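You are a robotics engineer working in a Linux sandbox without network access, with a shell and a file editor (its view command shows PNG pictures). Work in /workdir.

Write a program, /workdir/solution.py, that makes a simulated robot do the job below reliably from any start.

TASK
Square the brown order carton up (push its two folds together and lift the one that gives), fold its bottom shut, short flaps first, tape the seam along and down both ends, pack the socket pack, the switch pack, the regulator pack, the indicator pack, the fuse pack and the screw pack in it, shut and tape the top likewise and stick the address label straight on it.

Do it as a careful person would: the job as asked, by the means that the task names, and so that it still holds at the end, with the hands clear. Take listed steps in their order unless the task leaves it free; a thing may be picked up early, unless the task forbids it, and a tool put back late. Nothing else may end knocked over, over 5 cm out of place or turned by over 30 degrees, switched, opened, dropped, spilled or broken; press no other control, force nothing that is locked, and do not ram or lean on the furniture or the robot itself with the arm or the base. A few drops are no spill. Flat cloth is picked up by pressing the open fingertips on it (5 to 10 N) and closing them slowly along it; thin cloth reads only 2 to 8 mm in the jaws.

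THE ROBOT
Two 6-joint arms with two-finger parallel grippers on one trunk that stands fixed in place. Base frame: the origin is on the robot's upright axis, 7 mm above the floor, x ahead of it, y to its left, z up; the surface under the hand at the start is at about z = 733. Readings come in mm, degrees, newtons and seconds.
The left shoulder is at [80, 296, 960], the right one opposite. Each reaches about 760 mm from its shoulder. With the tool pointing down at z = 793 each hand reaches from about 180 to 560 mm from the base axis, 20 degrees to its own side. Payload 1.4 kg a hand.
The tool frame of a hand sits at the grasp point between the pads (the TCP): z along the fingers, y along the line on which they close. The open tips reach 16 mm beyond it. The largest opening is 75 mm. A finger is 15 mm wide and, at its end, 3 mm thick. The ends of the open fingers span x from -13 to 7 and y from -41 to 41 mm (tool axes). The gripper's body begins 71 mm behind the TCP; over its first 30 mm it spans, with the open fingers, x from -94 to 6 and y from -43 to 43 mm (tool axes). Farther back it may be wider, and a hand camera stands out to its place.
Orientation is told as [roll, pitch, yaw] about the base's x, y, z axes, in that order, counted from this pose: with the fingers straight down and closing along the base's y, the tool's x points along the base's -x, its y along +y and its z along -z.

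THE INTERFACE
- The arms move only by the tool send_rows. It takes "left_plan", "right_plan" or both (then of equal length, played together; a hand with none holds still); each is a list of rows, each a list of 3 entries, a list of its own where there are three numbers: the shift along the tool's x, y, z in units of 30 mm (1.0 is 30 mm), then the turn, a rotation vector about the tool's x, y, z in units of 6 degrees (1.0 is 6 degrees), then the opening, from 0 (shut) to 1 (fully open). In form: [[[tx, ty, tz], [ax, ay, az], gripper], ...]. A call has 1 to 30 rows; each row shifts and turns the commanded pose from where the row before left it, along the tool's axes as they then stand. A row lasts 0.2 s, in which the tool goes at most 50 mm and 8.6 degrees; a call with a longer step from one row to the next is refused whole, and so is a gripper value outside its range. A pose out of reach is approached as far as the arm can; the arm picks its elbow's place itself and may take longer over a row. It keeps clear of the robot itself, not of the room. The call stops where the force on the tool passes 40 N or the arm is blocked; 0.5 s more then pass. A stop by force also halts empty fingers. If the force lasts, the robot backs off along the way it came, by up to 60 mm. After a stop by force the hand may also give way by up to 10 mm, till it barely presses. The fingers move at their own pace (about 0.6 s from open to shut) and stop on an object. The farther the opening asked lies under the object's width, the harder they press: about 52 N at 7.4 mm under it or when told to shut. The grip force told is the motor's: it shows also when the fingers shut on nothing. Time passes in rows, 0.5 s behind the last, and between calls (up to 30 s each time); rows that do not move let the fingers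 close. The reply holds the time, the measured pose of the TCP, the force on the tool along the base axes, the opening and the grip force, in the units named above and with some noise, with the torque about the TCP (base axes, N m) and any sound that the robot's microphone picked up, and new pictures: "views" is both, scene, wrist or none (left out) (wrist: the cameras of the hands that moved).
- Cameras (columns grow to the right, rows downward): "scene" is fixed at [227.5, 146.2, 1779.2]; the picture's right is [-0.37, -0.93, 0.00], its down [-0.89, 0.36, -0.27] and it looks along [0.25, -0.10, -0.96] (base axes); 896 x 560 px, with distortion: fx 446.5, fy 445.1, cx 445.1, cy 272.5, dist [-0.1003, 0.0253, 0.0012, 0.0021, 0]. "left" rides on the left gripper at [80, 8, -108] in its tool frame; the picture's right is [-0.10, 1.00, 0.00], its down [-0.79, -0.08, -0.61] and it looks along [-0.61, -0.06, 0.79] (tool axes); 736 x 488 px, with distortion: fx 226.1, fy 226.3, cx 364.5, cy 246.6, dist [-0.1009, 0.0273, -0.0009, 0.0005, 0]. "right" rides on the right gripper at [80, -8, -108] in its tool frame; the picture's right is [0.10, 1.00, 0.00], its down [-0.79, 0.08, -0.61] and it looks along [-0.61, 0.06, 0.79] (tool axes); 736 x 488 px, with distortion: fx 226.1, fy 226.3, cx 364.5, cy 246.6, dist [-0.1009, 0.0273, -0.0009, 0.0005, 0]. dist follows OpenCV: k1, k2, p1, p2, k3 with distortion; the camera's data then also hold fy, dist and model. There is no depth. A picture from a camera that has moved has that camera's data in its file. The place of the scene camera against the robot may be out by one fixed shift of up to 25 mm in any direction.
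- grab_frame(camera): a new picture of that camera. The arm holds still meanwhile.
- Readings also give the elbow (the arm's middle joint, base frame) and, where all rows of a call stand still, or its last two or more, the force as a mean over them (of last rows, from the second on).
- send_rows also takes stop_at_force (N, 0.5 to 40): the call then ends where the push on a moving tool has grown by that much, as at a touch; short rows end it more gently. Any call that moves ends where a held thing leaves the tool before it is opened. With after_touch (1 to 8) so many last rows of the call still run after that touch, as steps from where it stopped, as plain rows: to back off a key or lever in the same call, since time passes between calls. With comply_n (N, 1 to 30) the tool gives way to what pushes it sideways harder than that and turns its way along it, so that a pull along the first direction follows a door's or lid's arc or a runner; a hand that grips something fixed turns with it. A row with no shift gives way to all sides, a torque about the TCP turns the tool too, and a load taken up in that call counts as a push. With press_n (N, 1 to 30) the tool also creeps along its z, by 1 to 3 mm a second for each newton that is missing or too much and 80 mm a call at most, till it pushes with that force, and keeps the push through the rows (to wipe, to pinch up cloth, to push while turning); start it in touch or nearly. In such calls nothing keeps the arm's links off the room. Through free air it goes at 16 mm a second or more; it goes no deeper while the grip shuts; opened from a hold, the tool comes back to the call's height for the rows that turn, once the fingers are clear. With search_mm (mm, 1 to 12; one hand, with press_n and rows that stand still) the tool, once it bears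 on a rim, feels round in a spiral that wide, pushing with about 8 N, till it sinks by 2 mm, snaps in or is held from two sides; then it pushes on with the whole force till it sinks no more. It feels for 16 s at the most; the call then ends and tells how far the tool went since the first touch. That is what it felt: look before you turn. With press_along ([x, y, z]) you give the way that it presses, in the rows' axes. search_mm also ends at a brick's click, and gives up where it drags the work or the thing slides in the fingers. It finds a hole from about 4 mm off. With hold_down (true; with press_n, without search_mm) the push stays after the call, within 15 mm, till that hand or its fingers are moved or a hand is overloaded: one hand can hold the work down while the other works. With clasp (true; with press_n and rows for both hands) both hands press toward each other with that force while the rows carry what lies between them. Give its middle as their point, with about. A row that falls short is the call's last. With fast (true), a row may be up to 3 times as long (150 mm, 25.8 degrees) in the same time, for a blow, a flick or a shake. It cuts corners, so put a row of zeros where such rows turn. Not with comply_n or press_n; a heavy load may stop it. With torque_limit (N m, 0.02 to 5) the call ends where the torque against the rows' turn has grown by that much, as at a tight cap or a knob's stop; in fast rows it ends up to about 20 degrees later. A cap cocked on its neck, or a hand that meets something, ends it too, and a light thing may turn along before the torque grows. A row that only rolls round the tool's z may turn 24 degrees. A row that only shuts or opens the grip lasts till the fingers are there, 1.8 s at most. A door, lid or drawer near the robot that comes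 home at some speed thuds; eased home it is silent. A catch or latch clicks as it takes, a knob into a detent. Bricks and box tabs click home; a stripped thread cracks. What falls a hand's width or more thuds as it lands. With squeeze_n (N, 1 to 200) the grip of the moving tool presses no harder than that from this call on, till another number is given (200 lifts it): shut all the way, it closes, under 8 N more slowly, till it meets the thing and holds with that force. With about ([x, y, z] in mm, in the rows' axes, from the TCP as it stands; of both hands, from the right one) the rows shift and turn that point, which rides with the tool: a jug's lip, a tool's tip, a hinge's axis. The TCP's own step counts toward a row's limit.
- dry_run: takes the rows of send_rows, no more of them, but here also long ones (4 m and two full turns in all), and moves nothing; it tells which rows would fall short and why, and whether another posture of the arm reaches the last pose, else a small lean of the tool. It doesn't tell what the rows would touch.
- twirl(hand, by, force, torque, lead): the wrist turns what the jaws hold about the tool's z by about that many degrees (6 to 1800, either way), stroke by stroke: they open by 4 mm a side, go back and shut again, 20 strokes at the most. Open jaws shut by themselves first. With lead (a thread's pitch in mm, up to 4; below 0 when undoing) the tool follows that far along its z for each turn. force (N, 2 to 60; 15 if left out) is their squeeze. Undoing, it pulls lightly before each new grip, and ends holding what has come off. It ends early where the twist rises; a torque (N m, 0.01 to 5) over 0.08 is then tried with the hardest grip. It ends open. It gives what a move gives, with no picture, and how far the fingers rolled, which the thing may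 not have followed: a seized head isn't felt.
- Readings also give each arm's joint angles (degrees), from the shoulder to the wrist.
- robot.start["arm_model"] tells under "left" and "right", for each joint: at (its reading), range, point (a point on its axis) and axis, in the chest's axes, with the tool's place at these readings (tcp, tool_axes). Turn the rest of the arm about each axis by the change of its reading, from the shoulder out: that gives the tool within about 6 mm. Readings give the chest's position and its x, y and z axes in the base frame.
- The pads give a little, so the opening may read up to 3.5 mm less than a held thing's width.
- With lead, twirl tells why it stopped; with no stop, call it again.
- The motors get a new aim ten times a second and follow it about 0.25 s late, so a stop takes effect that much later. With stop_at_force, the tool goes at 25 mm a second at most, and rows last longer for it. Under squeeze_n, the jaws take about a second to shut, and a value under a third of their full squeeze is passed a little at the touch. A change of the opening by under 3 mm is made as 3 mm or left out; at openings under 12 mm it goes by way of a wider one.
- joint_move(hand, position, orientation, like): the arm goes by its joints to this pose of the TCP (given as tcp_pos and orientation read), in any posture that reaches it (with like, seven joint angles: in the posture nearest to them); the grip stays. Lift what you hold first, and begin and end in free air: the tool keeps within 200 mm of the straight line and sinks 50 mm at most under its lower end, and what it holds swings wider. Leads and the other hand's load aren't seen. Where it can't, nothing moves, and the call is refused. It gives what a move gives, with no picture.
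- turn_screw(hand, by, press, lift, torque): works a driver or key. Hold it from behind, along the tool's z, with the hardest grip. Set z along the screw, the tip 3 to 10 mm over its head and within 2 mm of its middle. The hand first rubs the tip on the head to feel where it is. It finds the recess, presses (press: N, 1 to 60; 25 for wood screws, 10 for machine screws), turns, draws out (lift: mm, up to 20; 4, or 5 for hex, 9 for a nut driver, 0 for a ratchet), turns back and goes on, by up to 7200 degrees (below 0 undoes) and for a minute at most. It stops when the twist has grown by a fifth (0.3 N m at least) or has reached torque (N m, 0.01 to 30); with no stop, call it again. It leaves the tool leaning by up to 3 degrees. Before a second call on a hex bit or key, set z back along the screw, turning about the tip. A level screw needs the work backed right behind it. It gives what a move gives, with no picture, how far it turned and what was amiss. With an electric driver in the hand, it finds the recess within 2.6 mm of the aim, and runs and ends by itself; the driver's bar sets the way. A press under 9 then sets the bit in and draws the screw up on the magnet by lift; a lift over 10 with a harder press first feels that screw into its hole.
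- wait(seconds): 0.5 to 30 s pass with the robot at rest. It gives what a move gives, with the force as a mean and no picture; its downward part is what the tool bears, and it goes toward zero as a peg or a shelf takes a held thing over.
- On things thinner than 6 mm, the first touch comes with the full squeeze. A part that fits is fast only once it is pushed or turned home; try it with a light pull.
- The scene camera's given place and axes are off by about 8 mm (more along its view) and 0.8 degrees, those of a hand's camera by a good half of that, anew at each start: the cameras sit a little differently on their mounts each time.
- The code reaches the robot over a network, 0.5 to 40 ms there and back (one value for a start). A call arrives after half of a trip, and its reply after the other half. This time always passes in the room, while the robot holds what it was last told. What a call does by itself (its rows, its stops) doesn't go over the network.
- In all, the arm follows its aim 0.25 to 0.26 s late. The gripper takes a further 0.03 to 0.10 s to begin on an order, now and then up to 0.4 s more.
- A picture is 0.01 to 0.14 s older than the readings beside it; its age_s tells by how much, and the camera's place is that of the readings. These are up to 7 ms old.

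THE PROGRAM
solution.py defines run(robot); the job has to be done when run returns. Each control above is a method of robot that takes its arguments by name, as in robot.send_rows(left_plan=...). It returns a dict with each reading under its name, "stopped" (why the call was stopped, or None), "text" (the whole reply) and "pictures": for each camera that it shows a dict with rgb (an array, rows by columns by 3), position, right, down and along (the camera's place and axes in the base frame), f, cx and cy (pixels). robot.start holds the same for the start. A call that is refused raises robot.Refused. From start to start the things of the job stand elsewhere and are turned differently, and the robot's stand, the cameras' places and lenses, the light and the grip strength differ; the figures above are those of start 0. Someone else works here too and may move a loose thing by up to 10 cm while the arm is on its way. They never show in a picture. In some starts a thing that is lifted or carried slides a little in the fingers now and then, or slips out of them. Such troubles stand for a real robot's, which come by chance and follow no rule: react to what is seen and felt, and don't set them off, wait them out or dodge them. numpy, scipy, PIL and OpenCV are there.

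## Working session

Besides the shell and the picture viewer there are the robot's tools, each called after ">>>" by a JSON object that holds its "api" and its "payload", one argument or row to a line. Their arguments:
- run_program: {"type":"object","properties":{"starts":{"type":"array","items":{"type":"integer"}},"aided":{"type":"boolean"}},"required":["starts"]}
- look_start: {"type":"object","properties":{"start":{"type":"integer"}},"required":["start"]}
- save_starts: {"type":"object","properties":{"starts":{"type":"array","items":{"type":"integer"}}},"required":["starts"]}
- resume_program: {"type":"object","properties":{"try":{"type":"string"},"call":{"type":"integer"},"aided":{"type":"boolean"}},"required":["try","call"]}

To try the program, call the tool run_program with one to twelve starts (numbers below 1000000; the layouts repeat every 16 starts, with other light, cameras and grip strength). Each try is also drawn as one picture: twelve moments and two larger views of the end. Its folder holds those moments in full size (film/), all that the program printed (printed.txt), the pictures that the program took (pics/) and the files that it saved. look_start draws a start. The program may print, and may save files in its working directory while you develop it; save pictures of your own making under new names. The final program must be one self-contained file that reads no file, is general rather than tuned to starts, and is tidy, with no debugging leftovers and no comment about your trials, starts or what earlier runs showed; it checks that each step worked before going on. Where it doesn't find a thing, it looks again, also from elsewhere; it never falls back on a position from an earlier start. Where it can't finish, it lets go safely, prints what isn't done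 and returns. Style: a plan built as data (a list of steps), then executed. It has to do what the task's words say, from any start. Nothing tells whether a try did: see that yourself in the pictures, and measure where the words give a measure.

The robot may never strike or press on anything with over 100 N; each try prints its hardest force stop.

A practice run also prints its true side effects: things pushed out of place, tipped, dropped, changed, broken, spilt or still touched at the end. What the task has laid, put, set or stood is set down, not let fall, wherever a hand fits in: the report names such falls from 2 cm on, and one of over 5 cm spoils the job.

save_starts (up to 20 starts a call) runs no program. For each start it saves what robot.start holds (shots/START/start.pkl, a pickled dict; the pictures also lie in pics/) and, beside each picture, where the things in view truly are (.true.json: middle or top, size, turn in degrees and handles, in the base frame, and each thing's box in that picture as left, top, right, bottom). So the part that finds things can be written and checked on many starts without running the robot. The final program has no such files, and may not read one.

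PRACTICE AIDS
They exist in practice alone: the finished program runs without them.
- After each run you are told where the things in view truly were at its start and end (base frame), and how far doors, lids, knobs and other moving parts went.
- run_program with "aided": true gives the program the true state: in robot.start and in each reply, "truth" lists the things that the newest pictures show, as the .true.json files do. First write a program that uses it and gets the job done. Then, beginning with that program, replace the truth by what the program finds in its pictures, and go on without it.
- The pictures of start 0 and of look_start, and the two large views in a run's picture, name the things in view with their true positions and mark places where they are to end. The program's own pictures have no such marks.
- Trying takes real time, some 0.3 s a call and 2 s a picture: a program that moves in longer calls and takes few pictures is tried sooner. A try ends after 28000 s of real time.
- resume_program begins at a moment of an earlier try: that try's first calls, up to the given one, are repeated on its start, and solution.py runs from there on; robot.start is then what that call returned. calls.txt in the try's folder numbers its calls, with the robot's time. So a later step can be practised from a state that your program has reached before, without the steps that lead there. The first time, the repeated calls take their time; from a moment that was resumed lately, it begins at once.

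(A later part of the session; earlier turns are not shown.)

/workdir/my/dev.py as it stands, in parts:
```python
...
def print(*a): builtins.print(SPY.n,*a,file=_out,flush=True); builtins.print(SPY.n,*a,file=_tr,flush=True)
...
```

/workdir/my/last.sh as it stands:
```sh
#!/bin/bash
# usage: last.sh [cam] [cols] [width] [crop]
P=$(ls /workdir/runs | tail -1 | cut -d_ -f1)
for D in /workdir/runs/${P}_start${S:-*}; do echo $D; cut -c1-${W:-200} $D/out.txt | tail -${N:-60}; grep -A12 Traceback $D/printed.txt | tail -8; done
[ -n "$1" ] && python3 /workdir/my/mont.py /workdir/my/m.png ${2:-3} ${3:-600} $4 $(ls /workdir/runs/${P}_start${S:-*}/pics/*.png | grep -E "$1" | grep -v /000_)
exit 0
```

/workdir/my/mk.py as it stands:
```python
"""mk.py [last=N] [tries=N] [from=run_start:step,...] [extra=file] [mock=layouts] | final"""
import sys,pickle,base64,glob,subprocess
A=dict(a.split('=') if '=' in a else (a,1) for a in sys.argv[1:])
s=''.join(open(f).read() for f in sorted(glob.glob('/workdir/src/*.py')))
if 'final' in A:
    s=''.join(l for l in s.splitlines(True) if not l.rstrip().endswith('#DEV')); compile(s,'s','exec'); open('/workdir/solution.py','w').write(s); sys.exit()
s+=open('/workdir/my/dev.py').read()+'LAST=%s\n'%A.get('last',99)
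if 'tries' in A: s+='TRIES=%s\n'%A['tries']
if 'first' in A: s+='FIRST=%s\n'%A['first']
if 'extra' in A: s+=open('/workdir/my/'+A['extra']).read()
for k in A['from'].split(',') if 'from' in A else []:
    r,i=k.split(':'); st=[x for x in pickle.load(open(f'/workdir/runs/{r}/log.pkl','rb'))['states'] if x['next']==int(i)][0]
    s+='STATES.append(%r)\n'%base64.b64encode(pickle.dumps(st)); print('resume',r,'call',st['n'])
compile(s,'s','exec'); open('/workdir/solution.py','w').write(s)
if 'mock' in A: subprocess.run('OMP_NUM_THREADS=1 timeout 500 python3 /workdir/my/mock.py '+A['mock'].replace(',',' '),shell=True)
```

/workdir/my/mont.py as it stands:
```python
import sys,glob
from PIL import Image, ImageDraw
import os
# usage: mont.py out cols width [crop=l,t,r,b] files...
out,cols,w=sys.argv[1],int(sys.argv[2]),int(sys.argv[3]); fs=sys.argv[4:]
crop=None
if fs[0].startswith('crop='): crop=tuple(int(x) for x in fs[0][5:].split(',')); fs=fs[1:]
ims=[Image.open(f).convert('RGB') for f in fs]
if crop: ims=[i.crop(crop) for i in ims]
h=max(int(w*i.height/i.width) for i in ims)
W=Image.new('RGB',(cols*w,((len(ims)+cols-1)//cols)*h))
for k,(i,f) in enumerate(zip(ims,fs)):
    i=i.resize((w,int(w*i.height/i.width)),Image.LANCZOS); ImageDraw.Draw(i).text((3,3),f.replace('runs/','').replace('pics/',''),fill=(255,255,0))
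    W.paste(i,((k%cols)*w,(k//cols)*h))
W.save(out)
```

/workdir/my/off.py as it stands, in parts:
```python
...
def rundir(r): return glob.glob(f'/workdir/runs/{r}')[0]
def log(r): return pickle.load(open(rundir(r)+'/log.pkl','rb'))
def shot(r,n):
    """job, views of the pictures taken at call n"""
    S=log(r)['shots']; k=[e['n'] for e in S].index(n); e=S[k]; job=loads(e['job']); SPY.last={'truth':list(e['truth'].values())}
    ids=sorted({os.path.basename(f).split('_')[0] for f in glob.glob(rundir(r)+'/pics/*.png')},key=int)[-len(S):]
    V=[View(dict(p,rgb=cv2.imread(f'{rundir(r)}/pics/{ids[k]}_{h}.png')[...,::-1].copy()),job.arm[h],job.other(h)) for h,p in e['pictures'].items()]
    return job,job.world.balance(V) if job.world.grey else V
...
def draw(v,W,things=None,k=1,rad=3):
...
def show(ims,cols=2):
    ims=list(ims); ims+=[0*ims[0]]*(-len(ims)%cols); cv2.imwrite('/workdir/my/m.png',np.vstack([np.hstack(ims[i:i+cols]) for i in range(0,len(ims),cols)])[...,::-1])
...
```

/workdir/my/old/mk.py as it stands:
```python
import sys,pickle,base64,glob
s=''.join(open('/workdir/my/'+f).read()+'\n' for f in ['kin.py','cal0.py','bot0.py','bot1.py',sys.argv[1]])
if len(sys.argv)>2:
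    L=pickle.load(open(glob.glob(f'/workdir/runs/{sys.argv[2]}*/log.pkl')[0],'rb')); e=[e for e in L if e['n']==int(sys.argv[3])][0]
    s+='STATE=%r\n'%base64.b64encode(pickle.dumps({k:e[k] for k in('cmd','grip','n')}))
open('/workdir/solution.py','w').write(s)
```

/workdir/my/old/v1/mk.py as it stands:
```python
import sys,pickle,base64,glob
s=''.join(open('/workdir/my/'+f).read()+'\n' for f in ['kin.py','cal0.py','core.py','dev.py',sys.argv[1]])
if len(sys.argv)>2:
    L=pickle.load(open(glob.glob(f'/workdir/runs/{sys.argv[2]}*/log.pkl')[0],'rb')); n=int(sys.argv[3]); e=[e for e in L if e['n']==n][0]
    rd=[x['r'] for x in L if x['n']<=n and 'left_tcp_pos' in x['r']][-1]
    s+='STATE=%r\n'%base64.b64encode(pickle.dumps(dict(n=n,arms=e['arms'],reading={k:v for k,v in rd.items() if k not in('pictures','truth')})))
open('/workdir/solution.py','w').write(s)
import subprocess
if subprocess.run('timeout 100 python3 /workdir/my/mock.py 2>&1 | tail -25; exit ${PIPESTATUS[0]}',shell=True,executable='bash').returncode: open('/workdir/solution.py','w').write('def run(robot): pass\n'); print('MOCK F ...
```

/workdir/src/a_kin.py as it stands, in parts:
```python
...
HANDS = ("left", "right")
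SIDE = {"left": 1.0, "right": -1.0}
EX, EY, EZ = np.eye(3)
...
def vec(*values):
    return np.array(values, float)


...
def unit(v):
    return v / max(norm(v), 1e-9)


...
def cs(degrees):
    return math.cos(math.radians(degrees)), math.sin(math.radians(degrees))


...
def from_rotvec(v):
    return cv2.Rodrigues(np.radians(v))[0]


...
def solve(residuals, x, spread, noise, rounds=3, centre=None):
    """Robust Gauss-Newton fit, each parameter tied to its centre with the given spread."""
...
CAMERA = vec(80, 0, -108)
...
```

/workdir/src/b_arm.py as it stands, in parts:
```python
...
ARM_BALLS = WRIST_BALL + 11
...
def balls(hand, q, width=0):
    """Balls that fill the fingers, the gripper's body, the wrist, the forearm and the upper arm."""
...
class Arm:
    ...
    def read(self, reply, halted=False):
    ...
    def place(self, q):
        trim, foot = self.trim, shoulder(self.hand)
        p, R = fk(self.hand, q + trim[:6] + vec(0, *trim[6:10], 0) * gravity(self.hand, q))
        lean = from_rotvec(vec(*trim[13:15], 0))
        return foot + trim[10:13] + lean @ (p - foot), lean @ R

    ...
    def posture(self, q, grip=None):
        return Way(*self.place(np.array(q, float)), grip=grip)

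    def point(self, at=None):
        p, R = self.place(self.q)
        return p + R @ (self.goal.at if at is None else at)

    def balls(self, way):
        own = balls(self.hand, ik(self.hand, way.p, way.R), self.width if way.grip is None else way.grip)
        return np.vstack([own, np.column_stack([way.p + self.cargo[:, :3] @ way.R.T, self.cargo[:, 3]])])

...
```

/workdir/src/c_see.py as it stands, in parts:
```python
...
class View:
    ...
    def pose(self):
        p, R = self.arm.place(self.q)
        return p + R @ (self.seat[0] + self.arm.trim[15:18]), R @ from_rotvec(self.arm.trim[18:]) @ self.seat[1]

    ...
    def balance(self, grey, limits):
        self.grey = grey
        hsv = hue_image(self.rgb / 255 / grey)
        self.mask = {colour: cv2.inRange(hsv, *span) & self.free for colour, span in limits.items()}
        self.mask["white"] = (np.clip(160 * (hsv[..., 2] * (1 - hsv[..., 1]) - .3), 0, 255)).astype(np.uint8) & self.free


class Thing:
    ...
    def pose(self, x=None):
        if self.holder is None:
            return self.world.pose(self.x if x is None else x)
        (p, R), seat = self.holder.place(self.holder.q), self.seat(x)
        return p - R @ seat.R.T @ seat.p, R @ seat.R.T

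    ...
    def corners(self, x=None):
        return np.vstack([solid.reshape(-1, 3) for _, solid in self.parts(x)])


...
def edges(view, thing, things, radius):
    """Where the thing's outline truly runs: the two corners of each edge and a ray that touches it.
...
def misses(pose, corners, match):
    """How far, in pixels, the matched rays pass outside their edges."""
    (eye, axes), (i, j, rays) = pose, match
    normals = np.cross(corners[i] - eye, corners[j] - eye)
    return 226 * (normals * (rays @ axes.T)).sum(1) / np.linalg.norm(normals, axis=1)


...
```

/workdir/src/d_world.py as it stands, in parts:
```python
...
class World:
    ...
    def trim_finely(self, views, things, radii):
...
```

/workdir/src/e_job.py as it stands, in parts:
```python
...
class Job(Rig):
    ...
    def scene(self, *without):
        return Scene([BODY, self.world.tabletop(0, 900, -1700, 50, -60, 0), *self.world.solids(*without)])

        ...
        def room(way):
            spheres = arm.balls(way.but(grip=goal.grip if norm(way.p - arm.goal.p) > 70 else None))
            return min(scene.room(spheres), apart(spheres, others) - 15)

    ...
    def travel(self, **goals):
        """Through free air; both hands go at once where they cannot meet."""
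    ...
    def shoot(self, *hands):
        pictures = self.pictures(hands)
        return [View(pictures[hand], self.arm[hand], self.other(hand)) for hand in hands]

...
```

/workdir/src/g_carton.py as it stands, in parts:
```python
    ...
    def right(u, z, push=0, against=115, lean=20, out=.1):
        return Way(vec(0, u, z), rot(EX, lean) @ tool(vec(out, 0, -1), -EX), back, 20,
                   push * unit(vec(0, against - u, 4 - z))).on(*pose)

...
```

```bash
cd /workdir/my && W=130 N=120 ./last.sh | grep -v -E " over (105|115|125|110|95)| push 9"
```

```text
/workdir/runs/062_start0
0 == 0 survey the table t0 real 0
29   gauge [5 6 1 3] corner [255 676 -2] station [425 10 0] [0 -1 -0] [2 1 0] [-0 -0 -1] [0 1 -1] [-0 0 0] [-0 -0 -1] [-0 1 0] [0 
29 == 1 move the tape gun aside t48 real 87
29   park [580 -300 288]
31    see tape [366 -292 -17] d [0 1 0] 0.32 err [2 2 0] 
34    took tape gun miss [1 -1 0] width 21.8 held err [-0 2 -0]
36    see tape [0 2 -1] d [0 2 -1] 0.27 held err [-8 -3 9] 
37    down [2 -1 8] held err [-3 -2 7]
41    see tape [582 -299 -73] d [-1 2 -0] 0.21 err [-4 4 -0] 
43 == 2 move the packs aside t101 real 128
43   stage switch pack [335 284 19] [551 431 15]
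48    took switch pack miss [-2 1 -2] width 49.1 held err [0 1 -2]
51    down [1 -0 1] held err [1 2 0]
54   stage regulator pack [339 194 -93] [523 536 -63]
59    took regulator pack miss [-0 0 -1] width 58.9 held err [0 1 -0]
62    down [-0 2 -1] held err [3 1 -1]
65   stage indicator pack [409 383 73] [417 589 -51]
70    took indicator pack miss [-2 0 -1] width 58.8 held err [-2 -1 -0]
73    down [2 2 2] held err [1 1 -1]
76   stage screw pack [502 309 82] [580 300 0]
81    took screw pack miss [1 -0 -2] width 39.3 held err [-1 -1 -2]
83    see screw [1 0 -0] d [1 0 -0] 0.16 held err [0 -3 -1] 
84    down [1 -0 1] held err [1 -2 -1]
87   stage fuse pack [545 173 13] [463 431 -72]
92    took fuse pack miss [6 -2 4] width 59.4 held err [6 -2 4]
95    down [2 1 -1] held err [4 1 -2]
98 == 3 slide the flat carton to the middle t210 real 226
100    see carton [378 18 -8 2] d [0 -0 -0] 0.82 err [0 -1 -0] lw2
105    see carton [423 74 1 2] d [-2 -6 1] 0.81 err [1 -1 0] lw2
105 == 4 bring the packs within reach t229 real 241
105   stage socket pack [686 291 1] [386 488 -60]
110    took socket pack miss [2 -0 3] width 60.9 held err [5 -2 4]
113    down [1 2 -0] held err [2 -0 -0]
116 == 5 square the carton up t250 real 260
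118    see carton [423 72 1 2] d [1 -1 -0] 0.77 err [2 -2 0] lw2
124    push 12 370.4 370.3 lw2
125    push 15 370.4 370.4 lw7
126    push 18 370.4 361.0 lw28
137    over 135 0 [-1 -3 -4] lw134
138    over 142 0 [5 -1 8] lw135
139    over 142 0.7 [5 -1 8] lw135
140    over 142 1.4 [5 -1 8] lw135
141    over 142 2.1 [5 -1 8] lw135
147    see carton [430 39 2 87] d [5 31 1] 0.77 err [0 -0 -0] lw87
147 == 6 stand the carton bottom up t295 real 305
149    span 231 lw89
155    see carton [384 -7 -20 68 60 22 46 -10] d [-41 -17 -20] 0.10 err [-121 -16 -17] lw62
161    see carton [395 14 -8 98 39 48 -12 78] d [-30 4 -8] 0.19  
161 stand the carton bottom up: the carton is nowhere to be seen
171    see carton [395 -8 -20 73 79 24 87 -7] d [-30 -18 -20] 0.08  
171 == 7 set the carton for the bottom flaps t346 real 348
171 == 8 fold the short bottom flaps t346 real 348
187    held [0 0] [151 152] lw55
191    see carton [384 -10 -21 66 90 33 51 -9] d [-41 -20 -21] 0.11 err [-120 -23 -18] lw57
197    see carton [388 18 -3 93 75 73 -15 7] d [-37 8 -3] 0.21  
197 fold the short bottom flaps: the carton is nowhere to be seen
207    see carton [403 -15 -11 62 90 60 91 -1] d [-22 -25 -11] 0.14  
223    held [0 1] [150 150] lw54
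227    see carton [375 -4 -13 56 90 41 49 -19] d [-50 -14 -13] 0.12 err [-129 -18 -9] lw57
233    see carton [397 18 1 89 82 82 -25 -3] d [-28 8 1] 0.16  
233 fold the short bottom flaps: the carton is nowhere to be seen
243    see carton [398 -9 -11 57 84 63 87 4] d [-27 -19 -11] 0.11  
243 FAILED
243 == end t518 real 472
/workdir/runs/062_start10
0 == 0 survey the table t0 real 0
29   gauge [7 4 0 4] corner [359 716 -4] station [425 10 0] [-1 -1 0] [1 -0 1] [-0 -2 0] [1 1 -0] [-1 0 -0] [1 0 -1] [0 0 1] [1 -0
29 == 1 move the tape gun aside t48 real 88
29   park [440 -381 228]
31    see tape [507 -302 3] d [1 -0 -1] 0.34 err [2 -1 0] 
34    took tape gun miss [1 0 1] width 21.8 held err [3 -0 2]
37    see tape [-1 2 1] d [-1 2 1] 0.33 held err [0 1 3] 
38    down [-4 0 4] held err [0 2 2]
42 == 2 move the packs aside t100 real 129
42   stage switch pack [415 293 18] [543 457 18]
47    took switch pack miss [-2 -2 -1] width 49.1 held err [-0 -3 -2]
50    down [1 0 1] held err [2 1 -1]
53   stage indicator pack [501 359 -11] [510 560 -60]
58    took indicator pack miss [-1 1 -2] width 46.9 held err [1 -1 -3]
61    down [2 2 2] held err [-0 4 -1]
64 == 3 slide the flat carton to the middle t141 real 165
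66    see carton [495 72 2 2] d [-0 -0 -0] 0.83 err [-1 -1 -0] lw2
71    see carton [442 77 1 2] d [17 -3 1] 0.79 err [0 -3 0] lw2
76    see carton [432 80 2 2] d [7 0 2] 0.78 err [-1 -1 -0] lw2
76 == 4 bring the packs within reach t173 real 188
76   stage socket pack [608 277 -22] [429 632 42]
81    took socket pack miss [3 -2 4] width 60.7 held err [4 2 4]
84    down [-2 2 -0] held err [3 -0 -2]
87   stage screw pack [708 344 60] [448 498 117]
89    see screw [722 328 148] d [14 -16 88] 0.29 err [13 -15 89] 
91 bring the packs within reach: the screw pack lies elsewhere now
101    see carton [432 81 2 2] d [-0 1 0] 0.74 err [-1 -1 -0] 
101   stage screw pack [708 344 60] [438 518 210]
103    see screw [707 346 62] d [-1 2 2] 0.21 err [-2 3 3] 
105 bring the packs within reach: the screw pack lies elsewhere now
115    see carton [432 81 2 2] d [0 0 -0] 0.74 err [-1 -1 -0] 
115 FAILED
115 == end t240 real 246
/workdir/runs/062_start13
0 == 0 survey the table t0 real 0
29   gauge [3 6 1 4] corner [244 775 3] station [425 13 0] [0 -0 -0] [2 1 1] [-0 -1 0] [-0 1 -0] [0 -0 0] [-0 0 0] [-0 1 1] [1 0 1
29 == 1 move the tape gun aside t48 real 91
29   park [404 -373 252]
34    took tape gun miss [0 0 3] width 21.9 held err [1 -1 4]
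37    see tape [-0 2 -3] d [-0 2 -3] 0.30 held err [0 2 -0] 
38    down [-2 0 2] held err [-2 4 0]
42 == 2 move the packs aside t98 real 127
42   stage socket pack [436 351 42] [438 640 42]
47    took socket pack miss [-0 -1 -0] width 49.0 held err [0 2 -1]
50    down [1 1 2] held err [1 -2 -1]
53 == 3 slide the flat carton to the middle t118 real 145
55    see carton [491 126 22 2] d [0 0 -0] 0.83 err [1 -0 -0] lw2
60    see carton [443 90 8 1] d [18 7 8] 0.82 err [0 -1 -0] lw2
65    see carton [435 84 3 1] d [10 1 3] 0.82 err [1 -1 -0] lw2
65 == 4 bring the packs within reach t152 real 170
65   draw fuse pack [713 106 -73]
71   stage fuse pack [623 162 -74] [352 701 54]
76    took fuse pack miss [4 -0 6] width 46.9 held err [2 6 5]
79    down [3 2 2] held err [1 1 -2]
82 == 5 square the carton up t189 real 200
84    see carton [436 82 4 1] d [0 -2 0] 0.77 err [1 -3 0] lw2
90    push 12 370.3 371.1 lw2
91    push 15 370.3 371.0 lw2
92    push 18 370.3 360.5 lw28
103    over 135 0 [-1 -5 -7] lw134
104    over 142 0 [3 -4 6] lw135
105    over 142 0.7 [3 -4 6] lw135
106    over 142 1.4 [3 -4 5] lw135
107    over 142 2.1 [3 -4 6] lw135
113    see carton [444 51 3 88] d [5 34 -0] 0.76 err [0 -0 -0] lw88
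113 == 6 stand the carton bottom up t237 real 249
115    span 231 lw90
121    see carton [389 -19 -1 87 58 60 93 94] d [-36 -32 -1] 0.15 err [-127 -37 0] lw64
127    see carton [424 23 -16 106 56 40 71 12] d [-1 10 -16] 0.17  
127 stand the carton bottom up: the carton is nowhere to be seen
137    see carton [400 -1 -5 94 71 68 94 93] d [-25 -14 -5] 0.10  
137 == 7 set the carton for the bottom flaps t289 real 293
137 == 8 fold the short bottom flaps t289 real 293
153    held [0 1] [149 149] lw57
157    see carton [399 -8 -20 66 90 29 92 -12] d [-26 -21 -20] 0.10 err [-117 -26 -19] lw57
163    see carton [414 19 -5 95 86 82 71 9] d [-11 7 -5] 0.19  
163 fold the short bottom flaps: the carton is nowhere to be seen
173    see carton [405 -12 -11 62 90 67 94 90] d [-20 -24 -11] 0.15  
189    held [0 1] [150 149] lw55
193    see carton [397 -8 -20 66 90 37 63 -15] d [-28 -21 -20] 0.12 err [-119 -27 -19] lw58
199    see carton [414 20 -5 96 82 79 79 9] d [-11 7 -5] 0.17  
199 fold the short bottom flaps: the carton is nowhere to be seen
209    see carton [408 -17 -13 68 90 66 94 97] d [-17 -30 -13] 0.16  
209 FAILED
209 == end t463 real 418
/workdir/runs/062_start5
0 == 0 survey the table t0 real 0
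29   gauge [7 12 1 3] corner [195 805 8] station [425 42 0] [-0 0 -0] [1 1 0] [0 -1 -0] [-0 1 1] [-1 -0 -0] [1 1 -0] [-0 0 0] [1 0
29 == 1 move the tape gun aside t48 real 89
29   park [388 -317 285]
31    see tape [513 -154 18] d [-7 3 1] 0.25 err [-6 4 1] 
33 move the tape gun aside: the tape gun lies elsewhere now
43    see carton [432 173 3 2] d [0 0 -0] 0.75 err [-0 0 -0] 
43   park [388 -317 285]
45    see tape [519 -154 17] d [-2 3 0] 0.24 err [0 4 1] 
47 move the tape gun aside: the tape gun lies elsewhere now
57    see carton [432 173 3 2] d [0 -0 -0] 0.74 err [0 0 -0] 
57 FAILED
57 == end t122 real 141
```

```bash
cd /workdir/my && cat > t1.py <<'E'
exec(open('/workdir/my/off.py').read())
ims=[]
for r in ('062_start0','062_start13'):
    f=sorted(glob.glob(rundir(r)+'/pics/*scene.png'))[-1]; ims.append(cv2.imread(f)[40:528,80:816,::-1])
for r,n in (('062_start10',89),('062_start5',31)):
    job,V=shot(r,n); ims.append(draw(V[0],job.world,rad=8))
show(ims,2)
E
python3 t1.py
```

```text
(no output)
```

View /workdir/my/m.png

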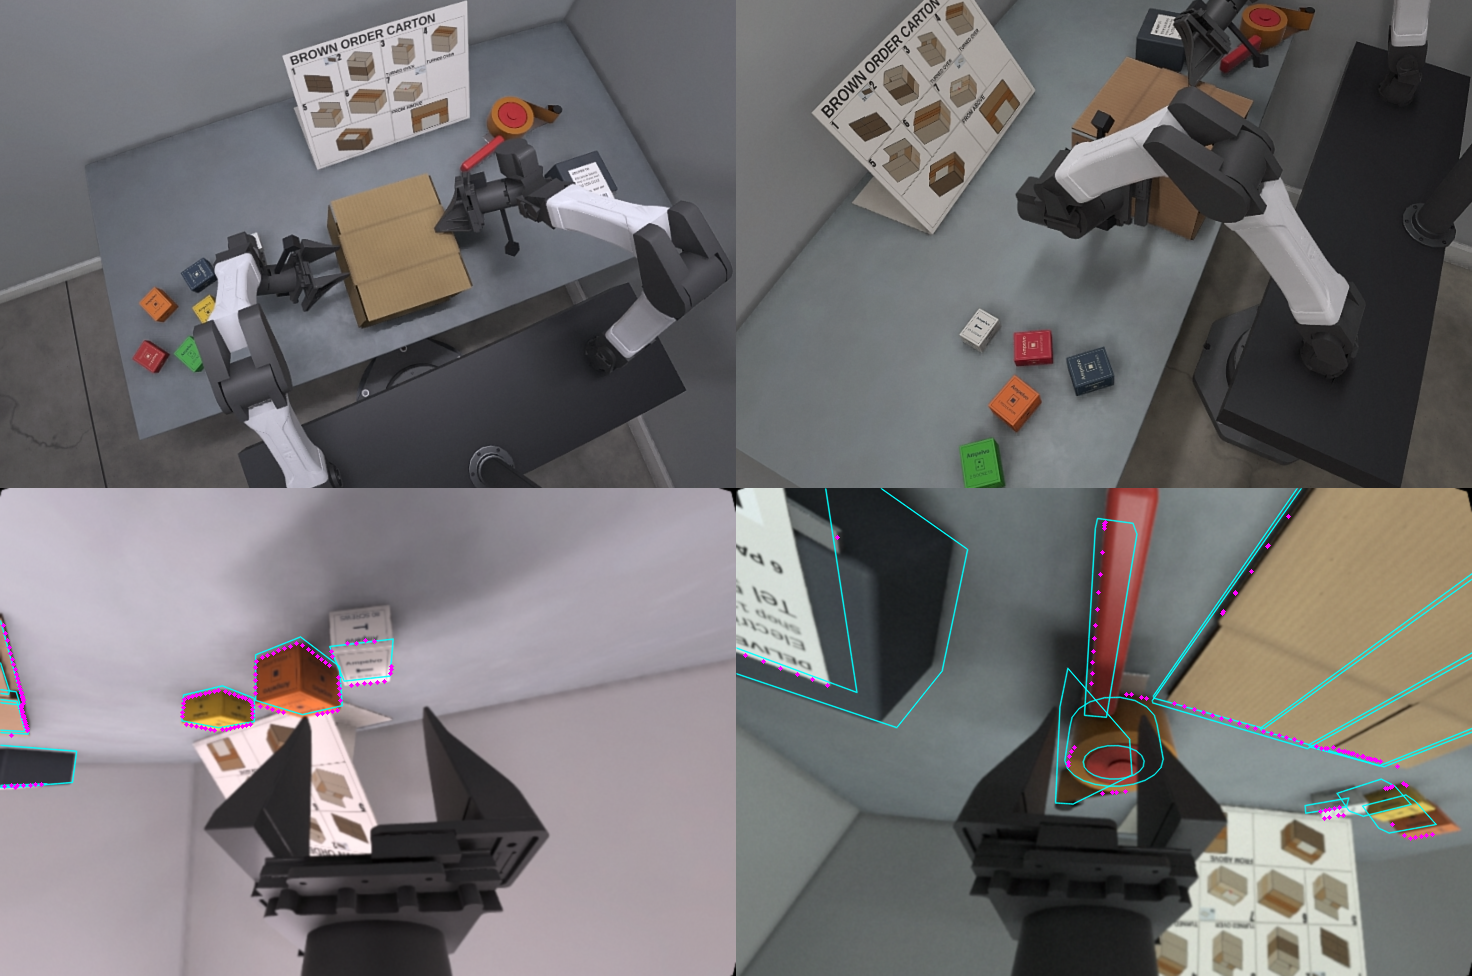

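```bash
cd /workdir/my && grep -l -i "clasp\|beta" old/v1/e*.py | tr '\n' ' '; cat > t1.py <<'E'
exec(open('/workdir/my/off.py').read())
np.set_printoptions(formatter={'float':lambda v:'%.1f'%v})
r='062_start5'; ns=[e['n'] for e in log(r)['shots']]; print(ns)
job,_=shot(r,31); W=job.world; V=[]
for n in ns[:14]+[31]:
    j,vs=shot(r,n)
    for v in vs: v.arm=job.arm[v.arm.hand]
    V+=W.balance(vs)
a=job.right; v=V[-1]; print('q',v.q,'lag',a.lag); print(a.trim,W.level,'\n',v.pose()[0]-W.level*EZ)
def rep():
    print(*['%.1f/%d'%(np.median(abs(m)),len(m)) for v in V if v.arm is a for m in [np.concatenate([misses(v.pose(),t.corners(),edges(v,t,W.things,4)[0]) for t in W.things])]])
rep()
W.trim_finely(V,W.things,(24,24,16,16,10,6,4,3)); print(a.trim,W.level,'\n',v.pose()[0]-W.level*EZ); rep()
show([draw(v,W),draw(V[3],W)])
E
python3 t1.py
```

```text
old/v1/e10.py old/v1/e11.py old/v1/e12.py old/v1/e8.py [3, 5, 7, 9, 11, 13, 15, 17, 19, 21, 23, 25, 27, 29, 31, 33, 37, 39, 41, 43, 45, 47, 51, 53, 55, 57]
q [15.8 66.1 33.7 74.8 90.2 -0.7] lag [0.1 0.5 0.6 -1.1 -0.4 0.4]
[1.4 -0.4 0.5 -6.9 -0.5 1.2 0.0 0.1 0.2 1.1 -11.0 -1.9 2.0 -0.1 -1.1 4.8 1.7 -5.4 0.1 -0.4 0.0] 750.7059954251978 
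 [444.3 -185.4 187.9]
0.6/204 0.5/389 0.6/251 0.7/116 0.6/114 0.4/307 0.5/287 0.4/321 0.3/144 0.4/268 0.4/269 0.6/57 0.3/180 0.2/65 2.4/34
[1.3 -0.4 0.5 -7.0 -0.5 1.2 0.0 0.1 0.2 1.1 -10.8 -2.2 2.5 -0.1 -1.0 4.8 1.2 -5.0 0.1 -0.4 0.0] 749.8520822843745 
 [445.0 -186.1 187.7]
0.5/208 0.4/390 0.6/252 0.9/118 0.8/118 0.4/313 0.5/289 0.4/321 0.4/144 0.4/271 0.4/270 0.7/57 0.3/180 0.3/65 2.3/38
```

View /workdir/my/m.png

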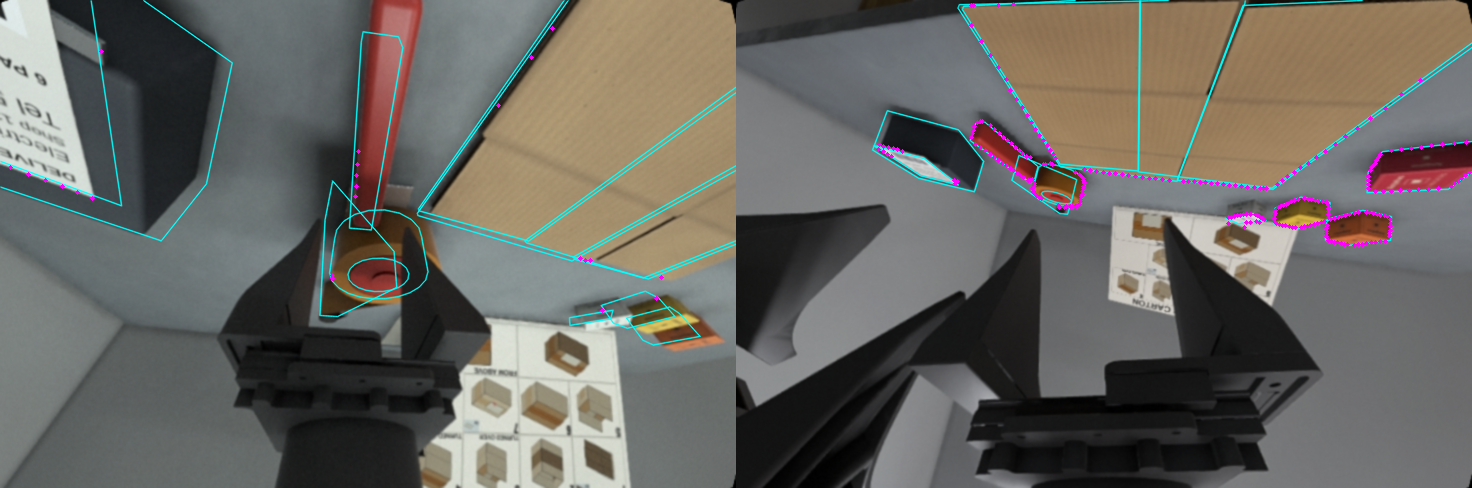

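```bash
cd /workdir/my && cat > t1.py <<'E'
exec(open('/workdir/my/off.py').read())
np.set_printoptions(formatter={'float':lambda v:'%.1f'%v})
r='062_start5'; ims=[]
for n in (31,45):
    job,V=shot(r,n); W=job.world; v=V[0]; a=job.right; e=[e for e in log(r)['shots'] if e['n']==n][0]
    print({k:x for k,x in e['pictures']['right'].items() if k in('age_s','f','cx','position')},a.reading,a.goal.point,a.point(),W.gun.x)
    ims.append(draw(v,W))
print(sorted(os.listdir(rundir(r)+'/pics'))[-45:-20])
show(ims)
E
python3 t1.py
```

```text
{'position': array([449.2, -200.0, 939.8]), 'f': 226.1, 'cx': 364.5, 'age_s': 0.021} ([533.6, -166.8, 840.3], [-0.2, -5.4, 16.5]) [544.4 -149.7 842.1] [545.5 -148.2 846.5] [519.7 -157.0 16.6]
{'position': array([430.1, -208.2, 908.3]), 'f': 226.1, 'cx': 364.5, 'age_s': 0.03} ([531.6, -169.3, 828.9], [-0.3, -16.9, 17.1]) [543.3 -151.0 840.1] [542.3 -151.3 840.7] [521.5 -157.6 16.9]
['036_right.png', '039_right.json', '039_right.png', '041_left.json', '041_left.png', '041_right.json', '041_right.png', '046_left.json', '046_left.png', '046_right.json', '046_right.png', '049_left.json', '049_left.png', '049_right.json', '049_right.png', '051_left.json', '051_left.png', '051_right.json', '051_right.png', '054_left.json', '054_left.png', '054_right.json', '054_right.png', '057_right.json', '057_right.png']
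```

View /workdir/my/m.png

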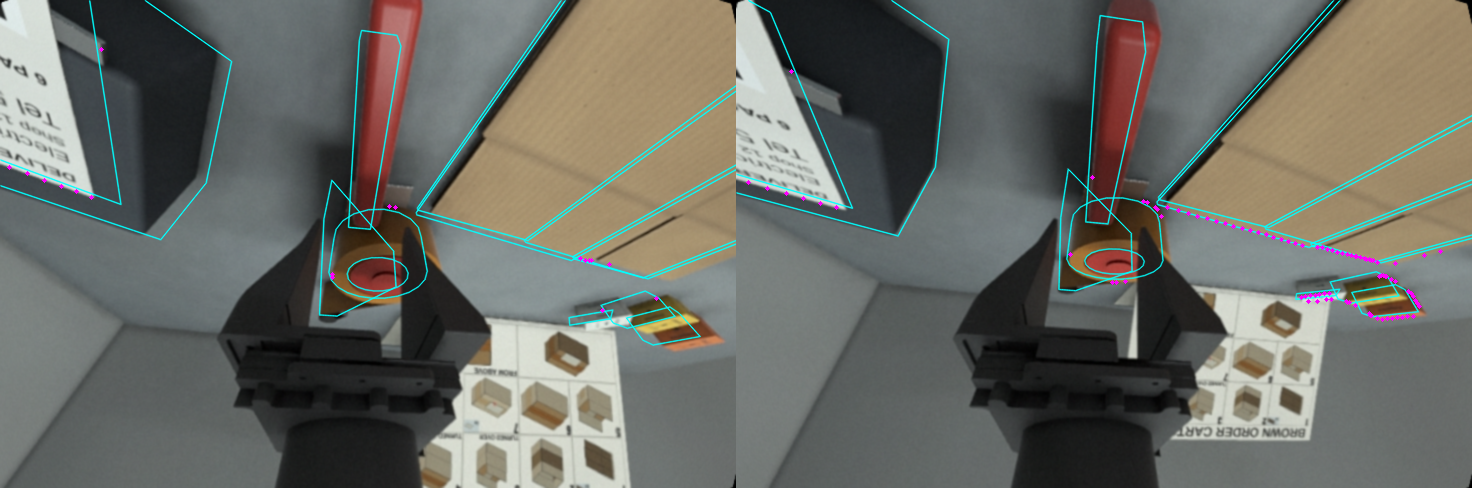

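```bash
cd /workdir/my && cat >> off.py <<'E'
def freefit(v,W):
    p0,R0=v.pose(); best=(-1,)
    things=[t for t in W.things if not t.holder]; C=[t.corners() for t in things]
    for s in ((0,0,0),(12,0,0),(12,0,-12),(0,0,-12),(22,0,-5)):
        x=vec(*s,0,0,0)
        for rad in (14,9,6,4,3):
            v.pose=lambda x=x:(p0+x[:3],from_rotvec(x[3:])@R0)
            M=[edges(v,t,W.things,rad)[0] for t in things]
            x,r=solve(lambda x:np.concatenate([misses((p0+x[:3],from_rotvec(x[3:])@R0),c,m) for c,m in zip(C,M)]),x,vec(15,15,15,3,3,3),max(.8,rad/5),3,np.zeros(6))
        best=max(best,(np.exp(-r*r/2).sum(),list(x)))
    x=vec(*best[1]); v.pose=lambda:(p0+x[:3],from_rotvec(x[3:])@R0); tcp=v.arm.place(v.q)[0]
    return round(best[0]),x,x[:3]+(from_rotvec(x[3:])-np.eye(3))@(tcp-p0)
E
cat > t1.py <<'E'
exec(open('/workdir/my/off.py').read())
np.set_printoptions(formatter={'float':lambda v:'%.1f'%v})
ims=[]
for r,n in (('062_start5',31),('062_start5',45),('062_start5',33),('062_start10',31),('062_start13',31),('062_start0',31),('061_start7',31),('062_start0',41)):
    job,V=shot(r,n); W=job.world; v=V[-1]; print(r,n,v.q,*freefit(v,W)); ims.append(draw(v,W))
    if n==31: print('    ',job.right.trim)
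show(ims[:2])
E
python3 t1.py
```

```text
062_start5 31 [15.8 66.1 33.7 74.8 90.2 -0.7] 153 [19.5 0.2 -9.8 -0.1 1.4 -0.1] [17.4 -0.2 -12.3]
     [1.4 -0.4 0.5 -6.9 -0.5 1.2 0.0 0.1 0.2 1.1 -11.0 -1.9 2.0 -0.1 -1.1 4.8 1.7 -5.4 0.1 -0.4 0.0]
062_start5 45 [15.6 48.4 69.9 44.8 89.9 -1.5] 144 [9.1 -1.9 -2.8 -0.0 1.1 0.1] [7.7 -1.8 -4.9]
062_start5 33 [36.2 11.5 68.7 63.7 87.2 1.7] 182 [1.6 -1.8 0.9 0.1 0.1 0.2] [1.8 -1.4 0.6]
062_start10 31 [-0.8 52.7 63.6 56.8 88.2 -6.5] 171 [1.6 -0.3 -0.9 0.1 0.9 0.2] [0.2 0.2 -2.4]
     [0.9 0.8 -0.4 -4.0 0.8 3.6 0.0 0.1 0.0 0.6 -8.1 -2.2 1.1 -0.2 -1.7 -0.8 6.9 -0.1 -0.3 -0.3 -0.0]
062_start13 31 [11.8 60.5 47.2 75.5 92.2 8.3] 96 [0.0 0.5 -1.5 0.0 0.4 0.0] [-0.7 0.6 -2.0]
     [-0.1 -0.2 -0.6 -2.1 -2.3 0.3 0.0 0.1 0.2 0.7 -3.9 -1.5 0.5 -0.0 -0.6 -0.4 -2.4 1.3 -0.3 0.3 0.0]
062_start0 31 [1.9 14.2 128.3 19.1 99.4 15.3] 78 [2.0 -0.1 -0.5 -0.3 0.5 -0.5] [1.2 -1.4 -1.2]
     [0.1 -0.1 -0.4 -3.8 -1.8 1.9 0.0 0.1 0.3 0.8 -7.2 -1.2 0.8 0.1 -0.9 -6.7 2.8 2.9 0.0 0.2 0.1]
061_start7 31 [24.7 24.2 113.7 17.9 98.2 18.8] 117 [0.7 0.0 1.1 -0.1 0.3 -0.1] [0.4 -0.3 0.4]
     [-0.0 0.4 -0.4 1.9 -1.2 -1.8 0.0 0.1 0.3 0.7 1.3 1.3 1.0 0.0 -1.3 -0.9 0.1 -2.2 0.3 -0.4 -0.1]
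062_start0 41 [0.8 67.8 37.0 71.7 115.6 69.0] 58 [2.0 -1.2 -7.7 -0.5 1.1 0.3] [1.5 -1.5 -7.6]
```

View /workdir/my/m.png

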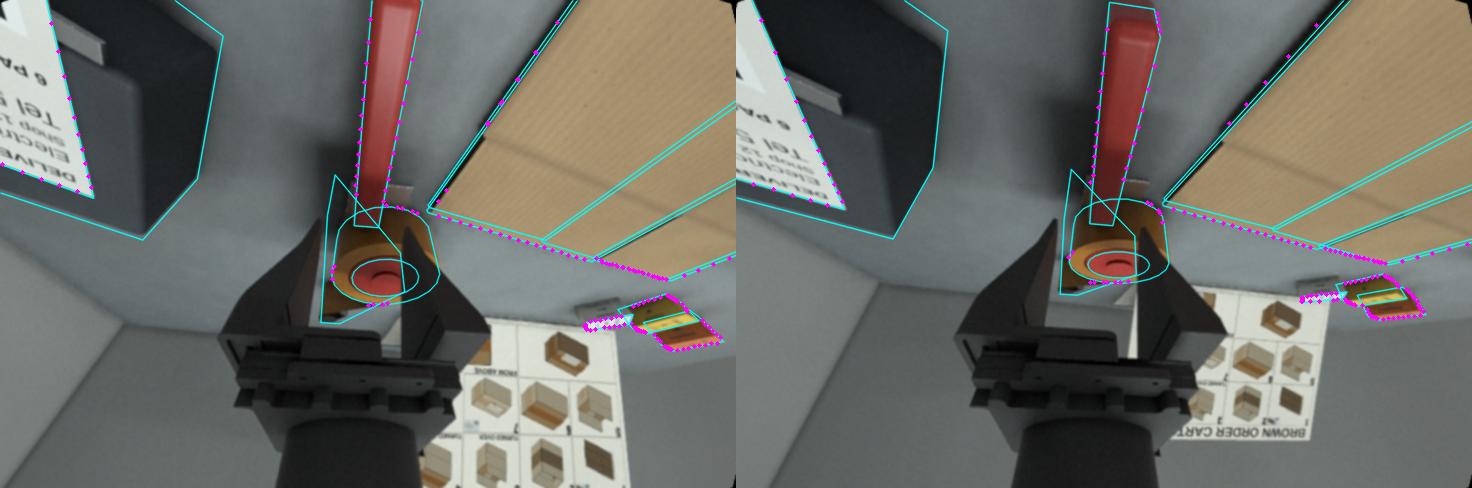

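```bash
cd /workdir/my && cat > x1.py <<'E'
def after(job):
    rng=np.random.default_rng(1); scene=job.scene(); W=job.world
    for k in range(26):
        goals={}
        for h,a in job.arm.items():
            for _ in range(20000):
                q=rng.uniform((-25,0,26,-60,30,-110),(45,80,50 if k%2 else 100,85,150,110)); w=a.posture(q,75)
                eye=w.p+w.R@CAMERA; look=w.R@vec(-.3,0,.95)
                if look@unit(vec(480,120,750)-eye)<cs(16)[0] or eye[2]>1180: continue
                B=a.balls(w)
                if scene.room(B[:ARM_BALLS-5])>45 and (SIDE[h]*B[:,1]-B[:,3]).min()>15: goals[h]=w; break
        try: job.travel(**goals)
        except Trouble as t: print(t); continue
        job.shoot(*HANDS); SPY.log[-1]['joints']={h:SPY.last[h+'_joint angles'] for h in HANDS}
E
python3 mk.py last=0 extra=x1.py
```

```text
(no output)
```

>>> {"api": "run_program", "payload": {
  "starts": [5,0,3],
  "aided": true
}}

```text
start 5: the program ran to its end; ended at 195 s after 81 calls; force stops 0; side effects: none; picture: runs/063_start5/film.png
truly, at the start (base frame, mm): brown order carton middle [426.0, 162.0, 750.0], turned -88.0 degrees; socket pack middle [473.0, 557.0, 770.0], turned 34.0 degrees; brown order carton inside top [379.0, 161.0, 826.0], turned -88.0 degrees; switch pack middle [337.0, 404.0, 770.0], turned -160.0 degrees; regulator pack middle [625.0, 460.0, 769.0], turned 81.0 degrees; indicator pack middle [448.0, 366.0, 762.0], turned -151.0 degrees; fuse pack middle [607.0, 355.0, 764.0], turned 84.0 degrees; screw pack middle [641.0, 280.0, 763.0], turned 57.0 degrees; address label middle [515.0, -336.0, 823.0], turned -105.0 degrees; brown order carton back bottom flap middle [339.0, 10.0, 759.0], turned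 to 0.0 degrees (shut 90.0, open 0.0); brown order carton right bottom flap middle [344.0, -25.0, 752.0], turned to -0.0 degrees (shut 90.0, open 0.0); brown order carton left bottom flap middle [338.0, 195.0, 756.0], turned to 0.0 degrees (shut 90.0, open 0.0); brown order carton left wall middle [425.0, 198.0, 756.0], turned to 2.0 degrees (shut 90.0, open 0.0); brown order carton front bottom flap middle [335.0, 160.0, 750.0], turned to 0.0 degrees (shut 90.0, open 0.0); brown order carton back wall middle [430.0, 13.0, 759.0], turned to 178.0 degrees (shut 90.0, open 0.0); brown order carton right wall middle [431.0, -23.0, 752.0], turned to 2.0 degrees (shut 90.0, open 0.0)
truly, at the end (base frame, mm): socket pack middle [473.0, 557.0, 770.0], turned 34.0 degrees; brown order carton inside top [379.0, 161.0, 826.0], turned -88.0 degrees; switch pack middle [337.0, 404.0, 770.0], turned -160.0 degrees; regulator pack middle [625.0, 460.0, 769.0], turned 81.0 degrees; indicator pack middle [448.0, 366.0, 762.0], turned -151.0 degrees; fuse pack middle [607.0, 355.0, 764.0], turned 84.0 degrees; screw pack middle [641.0, 280.0, 763.0], turned 57.0 degrees; address label middle [515.0, -336.0, 823.0], turned -105.0 degrees; red tape gun middle [591.0, -129.0, 777.0], turned 15.0 degrees; brown order carton back top flap middle [522.0, 15.0, 759.0], turned to 0.0 degrees (shut 90.0, open 0.0); brown order carton back wall middle [430.0, 13.0, 759.0], turned to 178.0 degrees (shut 90.0, open 0.0); brown order carton left wall middle [425.0, 198.0, 756.0], turned to 2.0 degrees (shut 90.0, open 0.0); brown order carton front top flap middle [518.0, 165.0, 750.0], turned to 0.0 degrees (shut 90.0, open 0.0); brown order carton left top flap middle [513.0, 200.0, 756.0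], turned to 0.0 degrees (shut 90.0, open 0.0); brown order carton left bottom flap middle [338.0, 195.0, 756.0], turned to 0.0 degrees (shut 90.0, open 0.0); brown order carton front bottom flap middle [335.0, 160.0, 750.0], turned to 0.0 degrees (shut 90.0, open 0.0)
truly, parts that move: brown order carton back bottom flap turns from 90 (shut) to 0 (open) degrees: 0 at the start, 0 to 0 on the way, 0 at the end; brown order carton right bottom flap turns from 90 (shut) to 0 (open) degrees: -0 at the start, -0 to -0 on the way, -0 at the end; brown order carton left bottom flap turns from 90 (shut) to 0 (open) degrees: 0 at the start, 0 to 0 on the way, 0 at the end; brown order carton left wall turns from 90 (shut) to 0 (open) degrees: 2 at the start, 2 to 2 on the way, 2 at the end; brown order carton front bottom flap turns from 90 (shut) to 0 (open) degrees: 0 at the start, 0 to 0 on the way, 0 at the end; brown order carton back wall turns from 90 (shut) to 0 (open) degrees: 178 at the start, 178 to 178 on the way, 178 at the end; brown order carton right wall turns from 90 (shut) to 0 (open) degrees: 2 at the start, 2 to 2 on the way, 2 at the end; brown order carton left top flap turns from 90 (shut) to 0 (open) degrees: 0 at the start, 0 to 0 on the way, 0 at the end

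start 0: the program ran to its end; ended at 199 s after 82 calls; force stops 0; side effects: none; picture: runs/063_start0/film.png
truly, at the start (base frame, mm): brown order carton middle [371.0, 14.0, 735.0], turned -99.0 degrees; socket pack middle [683.0, 281.0, 755.0], turned 1.0 degrees; brown order carton inside top [325.0, 21.0, 811.0], turned -99.0 degrees; switch pack middle [332.0, 279.0, 755.0], turned -162.0 degrees; regulator pack middle [335.0, 189.0, 754.0], turned -93.0 degrees; indicator pack middle [407.0, 377.0, 747.0], turned -108.0 degrees; fuse pack middle [540.0, 165.0, 749.0], turned 12.0 degrees; screw pack middle [500.0, 303.0, 748.0], turned -99.0 degrees; address label middle [388.0, -503.0, 808.0], turned -93.0 degrees; brown order carton back bottom flap middle [258.0, -120.0, 744.0], turned to 0.0 degrees (shut 90.0, open 0.0); brown order carton front bottom flap middle [281.0, 28.0, 735.0], turned to 0.0 degrees (shut 90.0, open 0.0); brown order carton back wall middle [348.0, -134.0, 744.0], turned to 178.0 degrees (shut 90.0, open 0.0); brown order carton left bottom flap middle [290.0, 62.0, 741.0], turned to 0.0 degrees (shut 90.0, open 0.0); brown order carton left wall middle [376.0, 48.0, 741.0], turned to 2.0 degrees (shut 90.0, open 0.0); brown order carton back top flap middle [438.0, -149.0, 744.0], turned to 0.0 degrees (shut 90.0, open 0.0); brown order carton front top flap middle [461.0, -1.0, 735.0], turned to 0.0 degrees (shut 90.0, open 0.0)
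truly, at the end (base frame, mm): brown order carton middle [371.0, 14.0, 735.0], turned -99.0 degrees; socket pack middle [683.0, 281.0, 755.0], turned 1.0 degrees; brown order carton inside top [325.0, 21.0, 811.0], turned -99.0 degrees; switch pack middle [332.0, 279.0, 755.0], turned -162.0 degrees; regulator pack middle [335.0, 189.0, 754.0], turned -93.0 degrees; indicator pack middle [407.0, 377.0, 747.0], turned -108.0 degrees; fuse pack middle [540.0, 165.0, 749.0], turned 12.0 degrees; screw pack middle [500.0, 303.0, 748.0], turned -99.0 degrees; address label middle [388.0, -503.0, 808.0], turned -93.0 degrees; brown order carton back top flap middle [438.0, -149.0, 744.0], turned to 0.0 degrees (shut 90.0, open 0.0); brown order carton left top flap middle [463.0, 35.0, 741.0], turned to 0.0 degrees (shut 90.0, open 0.0); brown order carton back wall middle [348.0, -134.0, 744.0], turned to 178.0 degrees (shut 90.0, open 0.0); brown order carton left wall middle [376.0, 48.0, 741.0], turned to 2.0 degrees (shut 90.0, open 0.0); brown order carton front top flap middle [461.0, -1.0, 735.0], turned to 0.0 degrees (shut 90.0, open 0.0); red tape gun middle [447.0, -310.0, 762.0], turned -18.0 degrees; brown order carton back bottom flap middle [258.0, -120.0, 744.0], turned to 0.0 degrees (shut 90.0, open 0.0)
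truly, parts that move: brown order carton back bottom flap turns from 90 (shut) to 0 (open) degrees: 0 at the start, 0 to 0 on the way, 0 at the end; brown order carton front bottom flap turns from 90 (shut) to 0 (open) degrees: 0 at the start, 0 to 0 on the way, 0 at the end; brown order carton back wall turns from 90 (shut) to 0 (open) degrees: 178 at the start, 178 to 178 on the way, 178 at the end; brown order carton left bottom flap turns from 90 (shut) to 0 (open) degrees: 0 at the start, 0 to 0 on the way, 0 at the end; brown order carton left wall turns from 90 (shut) to 0 (open) degrees: 2 at the start, 2 to 2 on the way, 2 at the end; brown order carton back top flap turns from 90 (shut) to 0 (open) degrees: 0 at the start, 0 to 0 on the way, 0 at the end; brown order carton front top flap turns from 90 (shut) to 0 (open) degrees: 0 at the start, 0 to 0 on the way, 0 at the end; brown order carton left top flap turns from 90 (shut) to 0 (open) degrees: 0 at the start, 0 to 0 on the way, 0 at the end

start 3: the program ran to its end; ended at 202 s after 81 calls; force stops 0; side effects: none; picture: runs/063_start3/film.png
truly, at the start (base frame, mm): brown order carton middle [412.0, 3.0, 742.0], turned -114.0 degrees; socket pack middle [319.0, 279.0, 762.0], turned 144.0 degrees; brown order carton inside top [369.0, 22.0, 818.0], turned -114.0 degrees; switch pack middle [273.0, 141.0, 762.0], turned 161.0 degrees; regulator pack middle [410.0, 268.0, 761.0], turned -109.0 degrees; indicator pack middle [453.0, 406.0, 754.0], turned -92.0 degrees; fuse pack middle [268.0, 378.0, 756.0], turned 94.0 degrees; screw pack middle [555.0, 176.0, 755.0], turned -34.0 degrees; address label middle [388.0, -479.0, 815.0], turned -94.0 degrees;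 brown order carton back wall middle [351.0, -134.0, 751.0], turned to 178.0 degrees (shut 90.0, open 0.0); brown order carton back bottom flap middle [268.0, -97.0, 751.0], turned to 0.0 degrees (shut 90.0, open 0.0); brown order carton front bottom flap middle [329.0, 40.0, 742.0], turned to 0.0 degrees (shut 90.0, open 0.0); brown order carton back top flap middle [435.0, -171.0, 751.0], turned to 0.0 degrees (shut 90.0, open 0.0); brown order carton left bottom flap middle [346.0, 70.0, 748.0], turned to 0.0 degrees (shut 90.0, open 0.0); brown order carton left wall middle [426.0, 35.0, 748.0], turned to 2.0 degrees (shut 90.0, open 0.0); brown order carton front top flap middle [496.0, -34.0, 742.0], turned to 0.0 degrees (shut 90.0, open 0.0)
truly, at the end (base frame, mm): brown order carton middle [412.0, 3.0, 742.0], turned -114.0 degrees; socket pack middle [319.0, 279.0, 762.0], turned 144.0 degrees; brown order carton inside top [369.0, 22.0, 818.0], turned -114.0 degrees; switch pack middle [273.0, 141.0, 762.0], turned 161.0 degrees; regulator pack middle [410.0, 268.0, 761.0], turned -109.0 degrees; indicator pack middle [453.0, 406.0, 754.0], turned -92.0 degrees; fuse pack middle [268.0, 378.0, 756.0], turned 94.0 degrees; screw pack middle [555.0, 176.0, 755.0], turned -34.0 degrees; address label middle [388.0, -479.0, 815.0], turned -94.0 degrees; brown order carton left wall middle [426.0, 35.0, 748.0], turned to 2.0 degrees (shut 90.0, open 0.0); brown order carton left top flap middle [506.0, 0.0, 748.0], turned to 0.0 degrees (shut 90.0, open 0.0); brown order carton front top flap middle [496.0, -34.0, 742.0], turned to 0.0 degrees (shut 90.0, open 0.0); brown order carton left bottom flap middle [346.0, 70.0, 748.0], turned to 0.0 degrees (shut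 90.0, open 0.0); brown order carton front bottom flap middle [329.0, 40.0, 742.0], turned to 0.0 degrees (shut 90.0, open 0.0); brown order carton back top flap middle [435.0, -171.0, 751.0], turned to 0.0 degrees (shut 90.0, open 0.0); brown order carton back wall middle [351.0, -134.0, 751.0], turned to 178.0 degrees (shut 90.0, open 0.0)
truly, parts that move: brown order carton back wall turns from 90 (shut) to 0 (open) degrees: 178 at the start, 178 to 178 on the way, 178 at the end; brown order carton back bottom flap turns from 90 (shut) to 0 (open) degrees: 0 at the start, 0 to 0 on the way, 0 at the end; brown order carton front bottom flap turns from 90 (shut) to 0 (open) degrees: 0 at the start, 0 to 0 on the way, 0 at the end; brown order carton back top flap turns from 90 (shut) to 0 (open) degrees: 0 at the start, 0 to 0 on the way, 0 at the end; brown order carton left bottom flap turns from 90 (shut) to 0 (open) degrees: 0 at the start, 0 to 0 on the way, 0 at the end; brown order carton left wall turns from 90 (shut) to 0 (open) degrees: 2 at the start, 2 to 2 on the way, 2 at the end; brown order carton front top flap turns from 90 (shut) to 0 (open) degrees: 0 at the start, 0 to 0 on the way, 0 at the end; brown order carton left top flap turns from 90 (shut) to 0 (open) degrees: 0 at the start, 0 to 0 on the way, 0 at the end
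```

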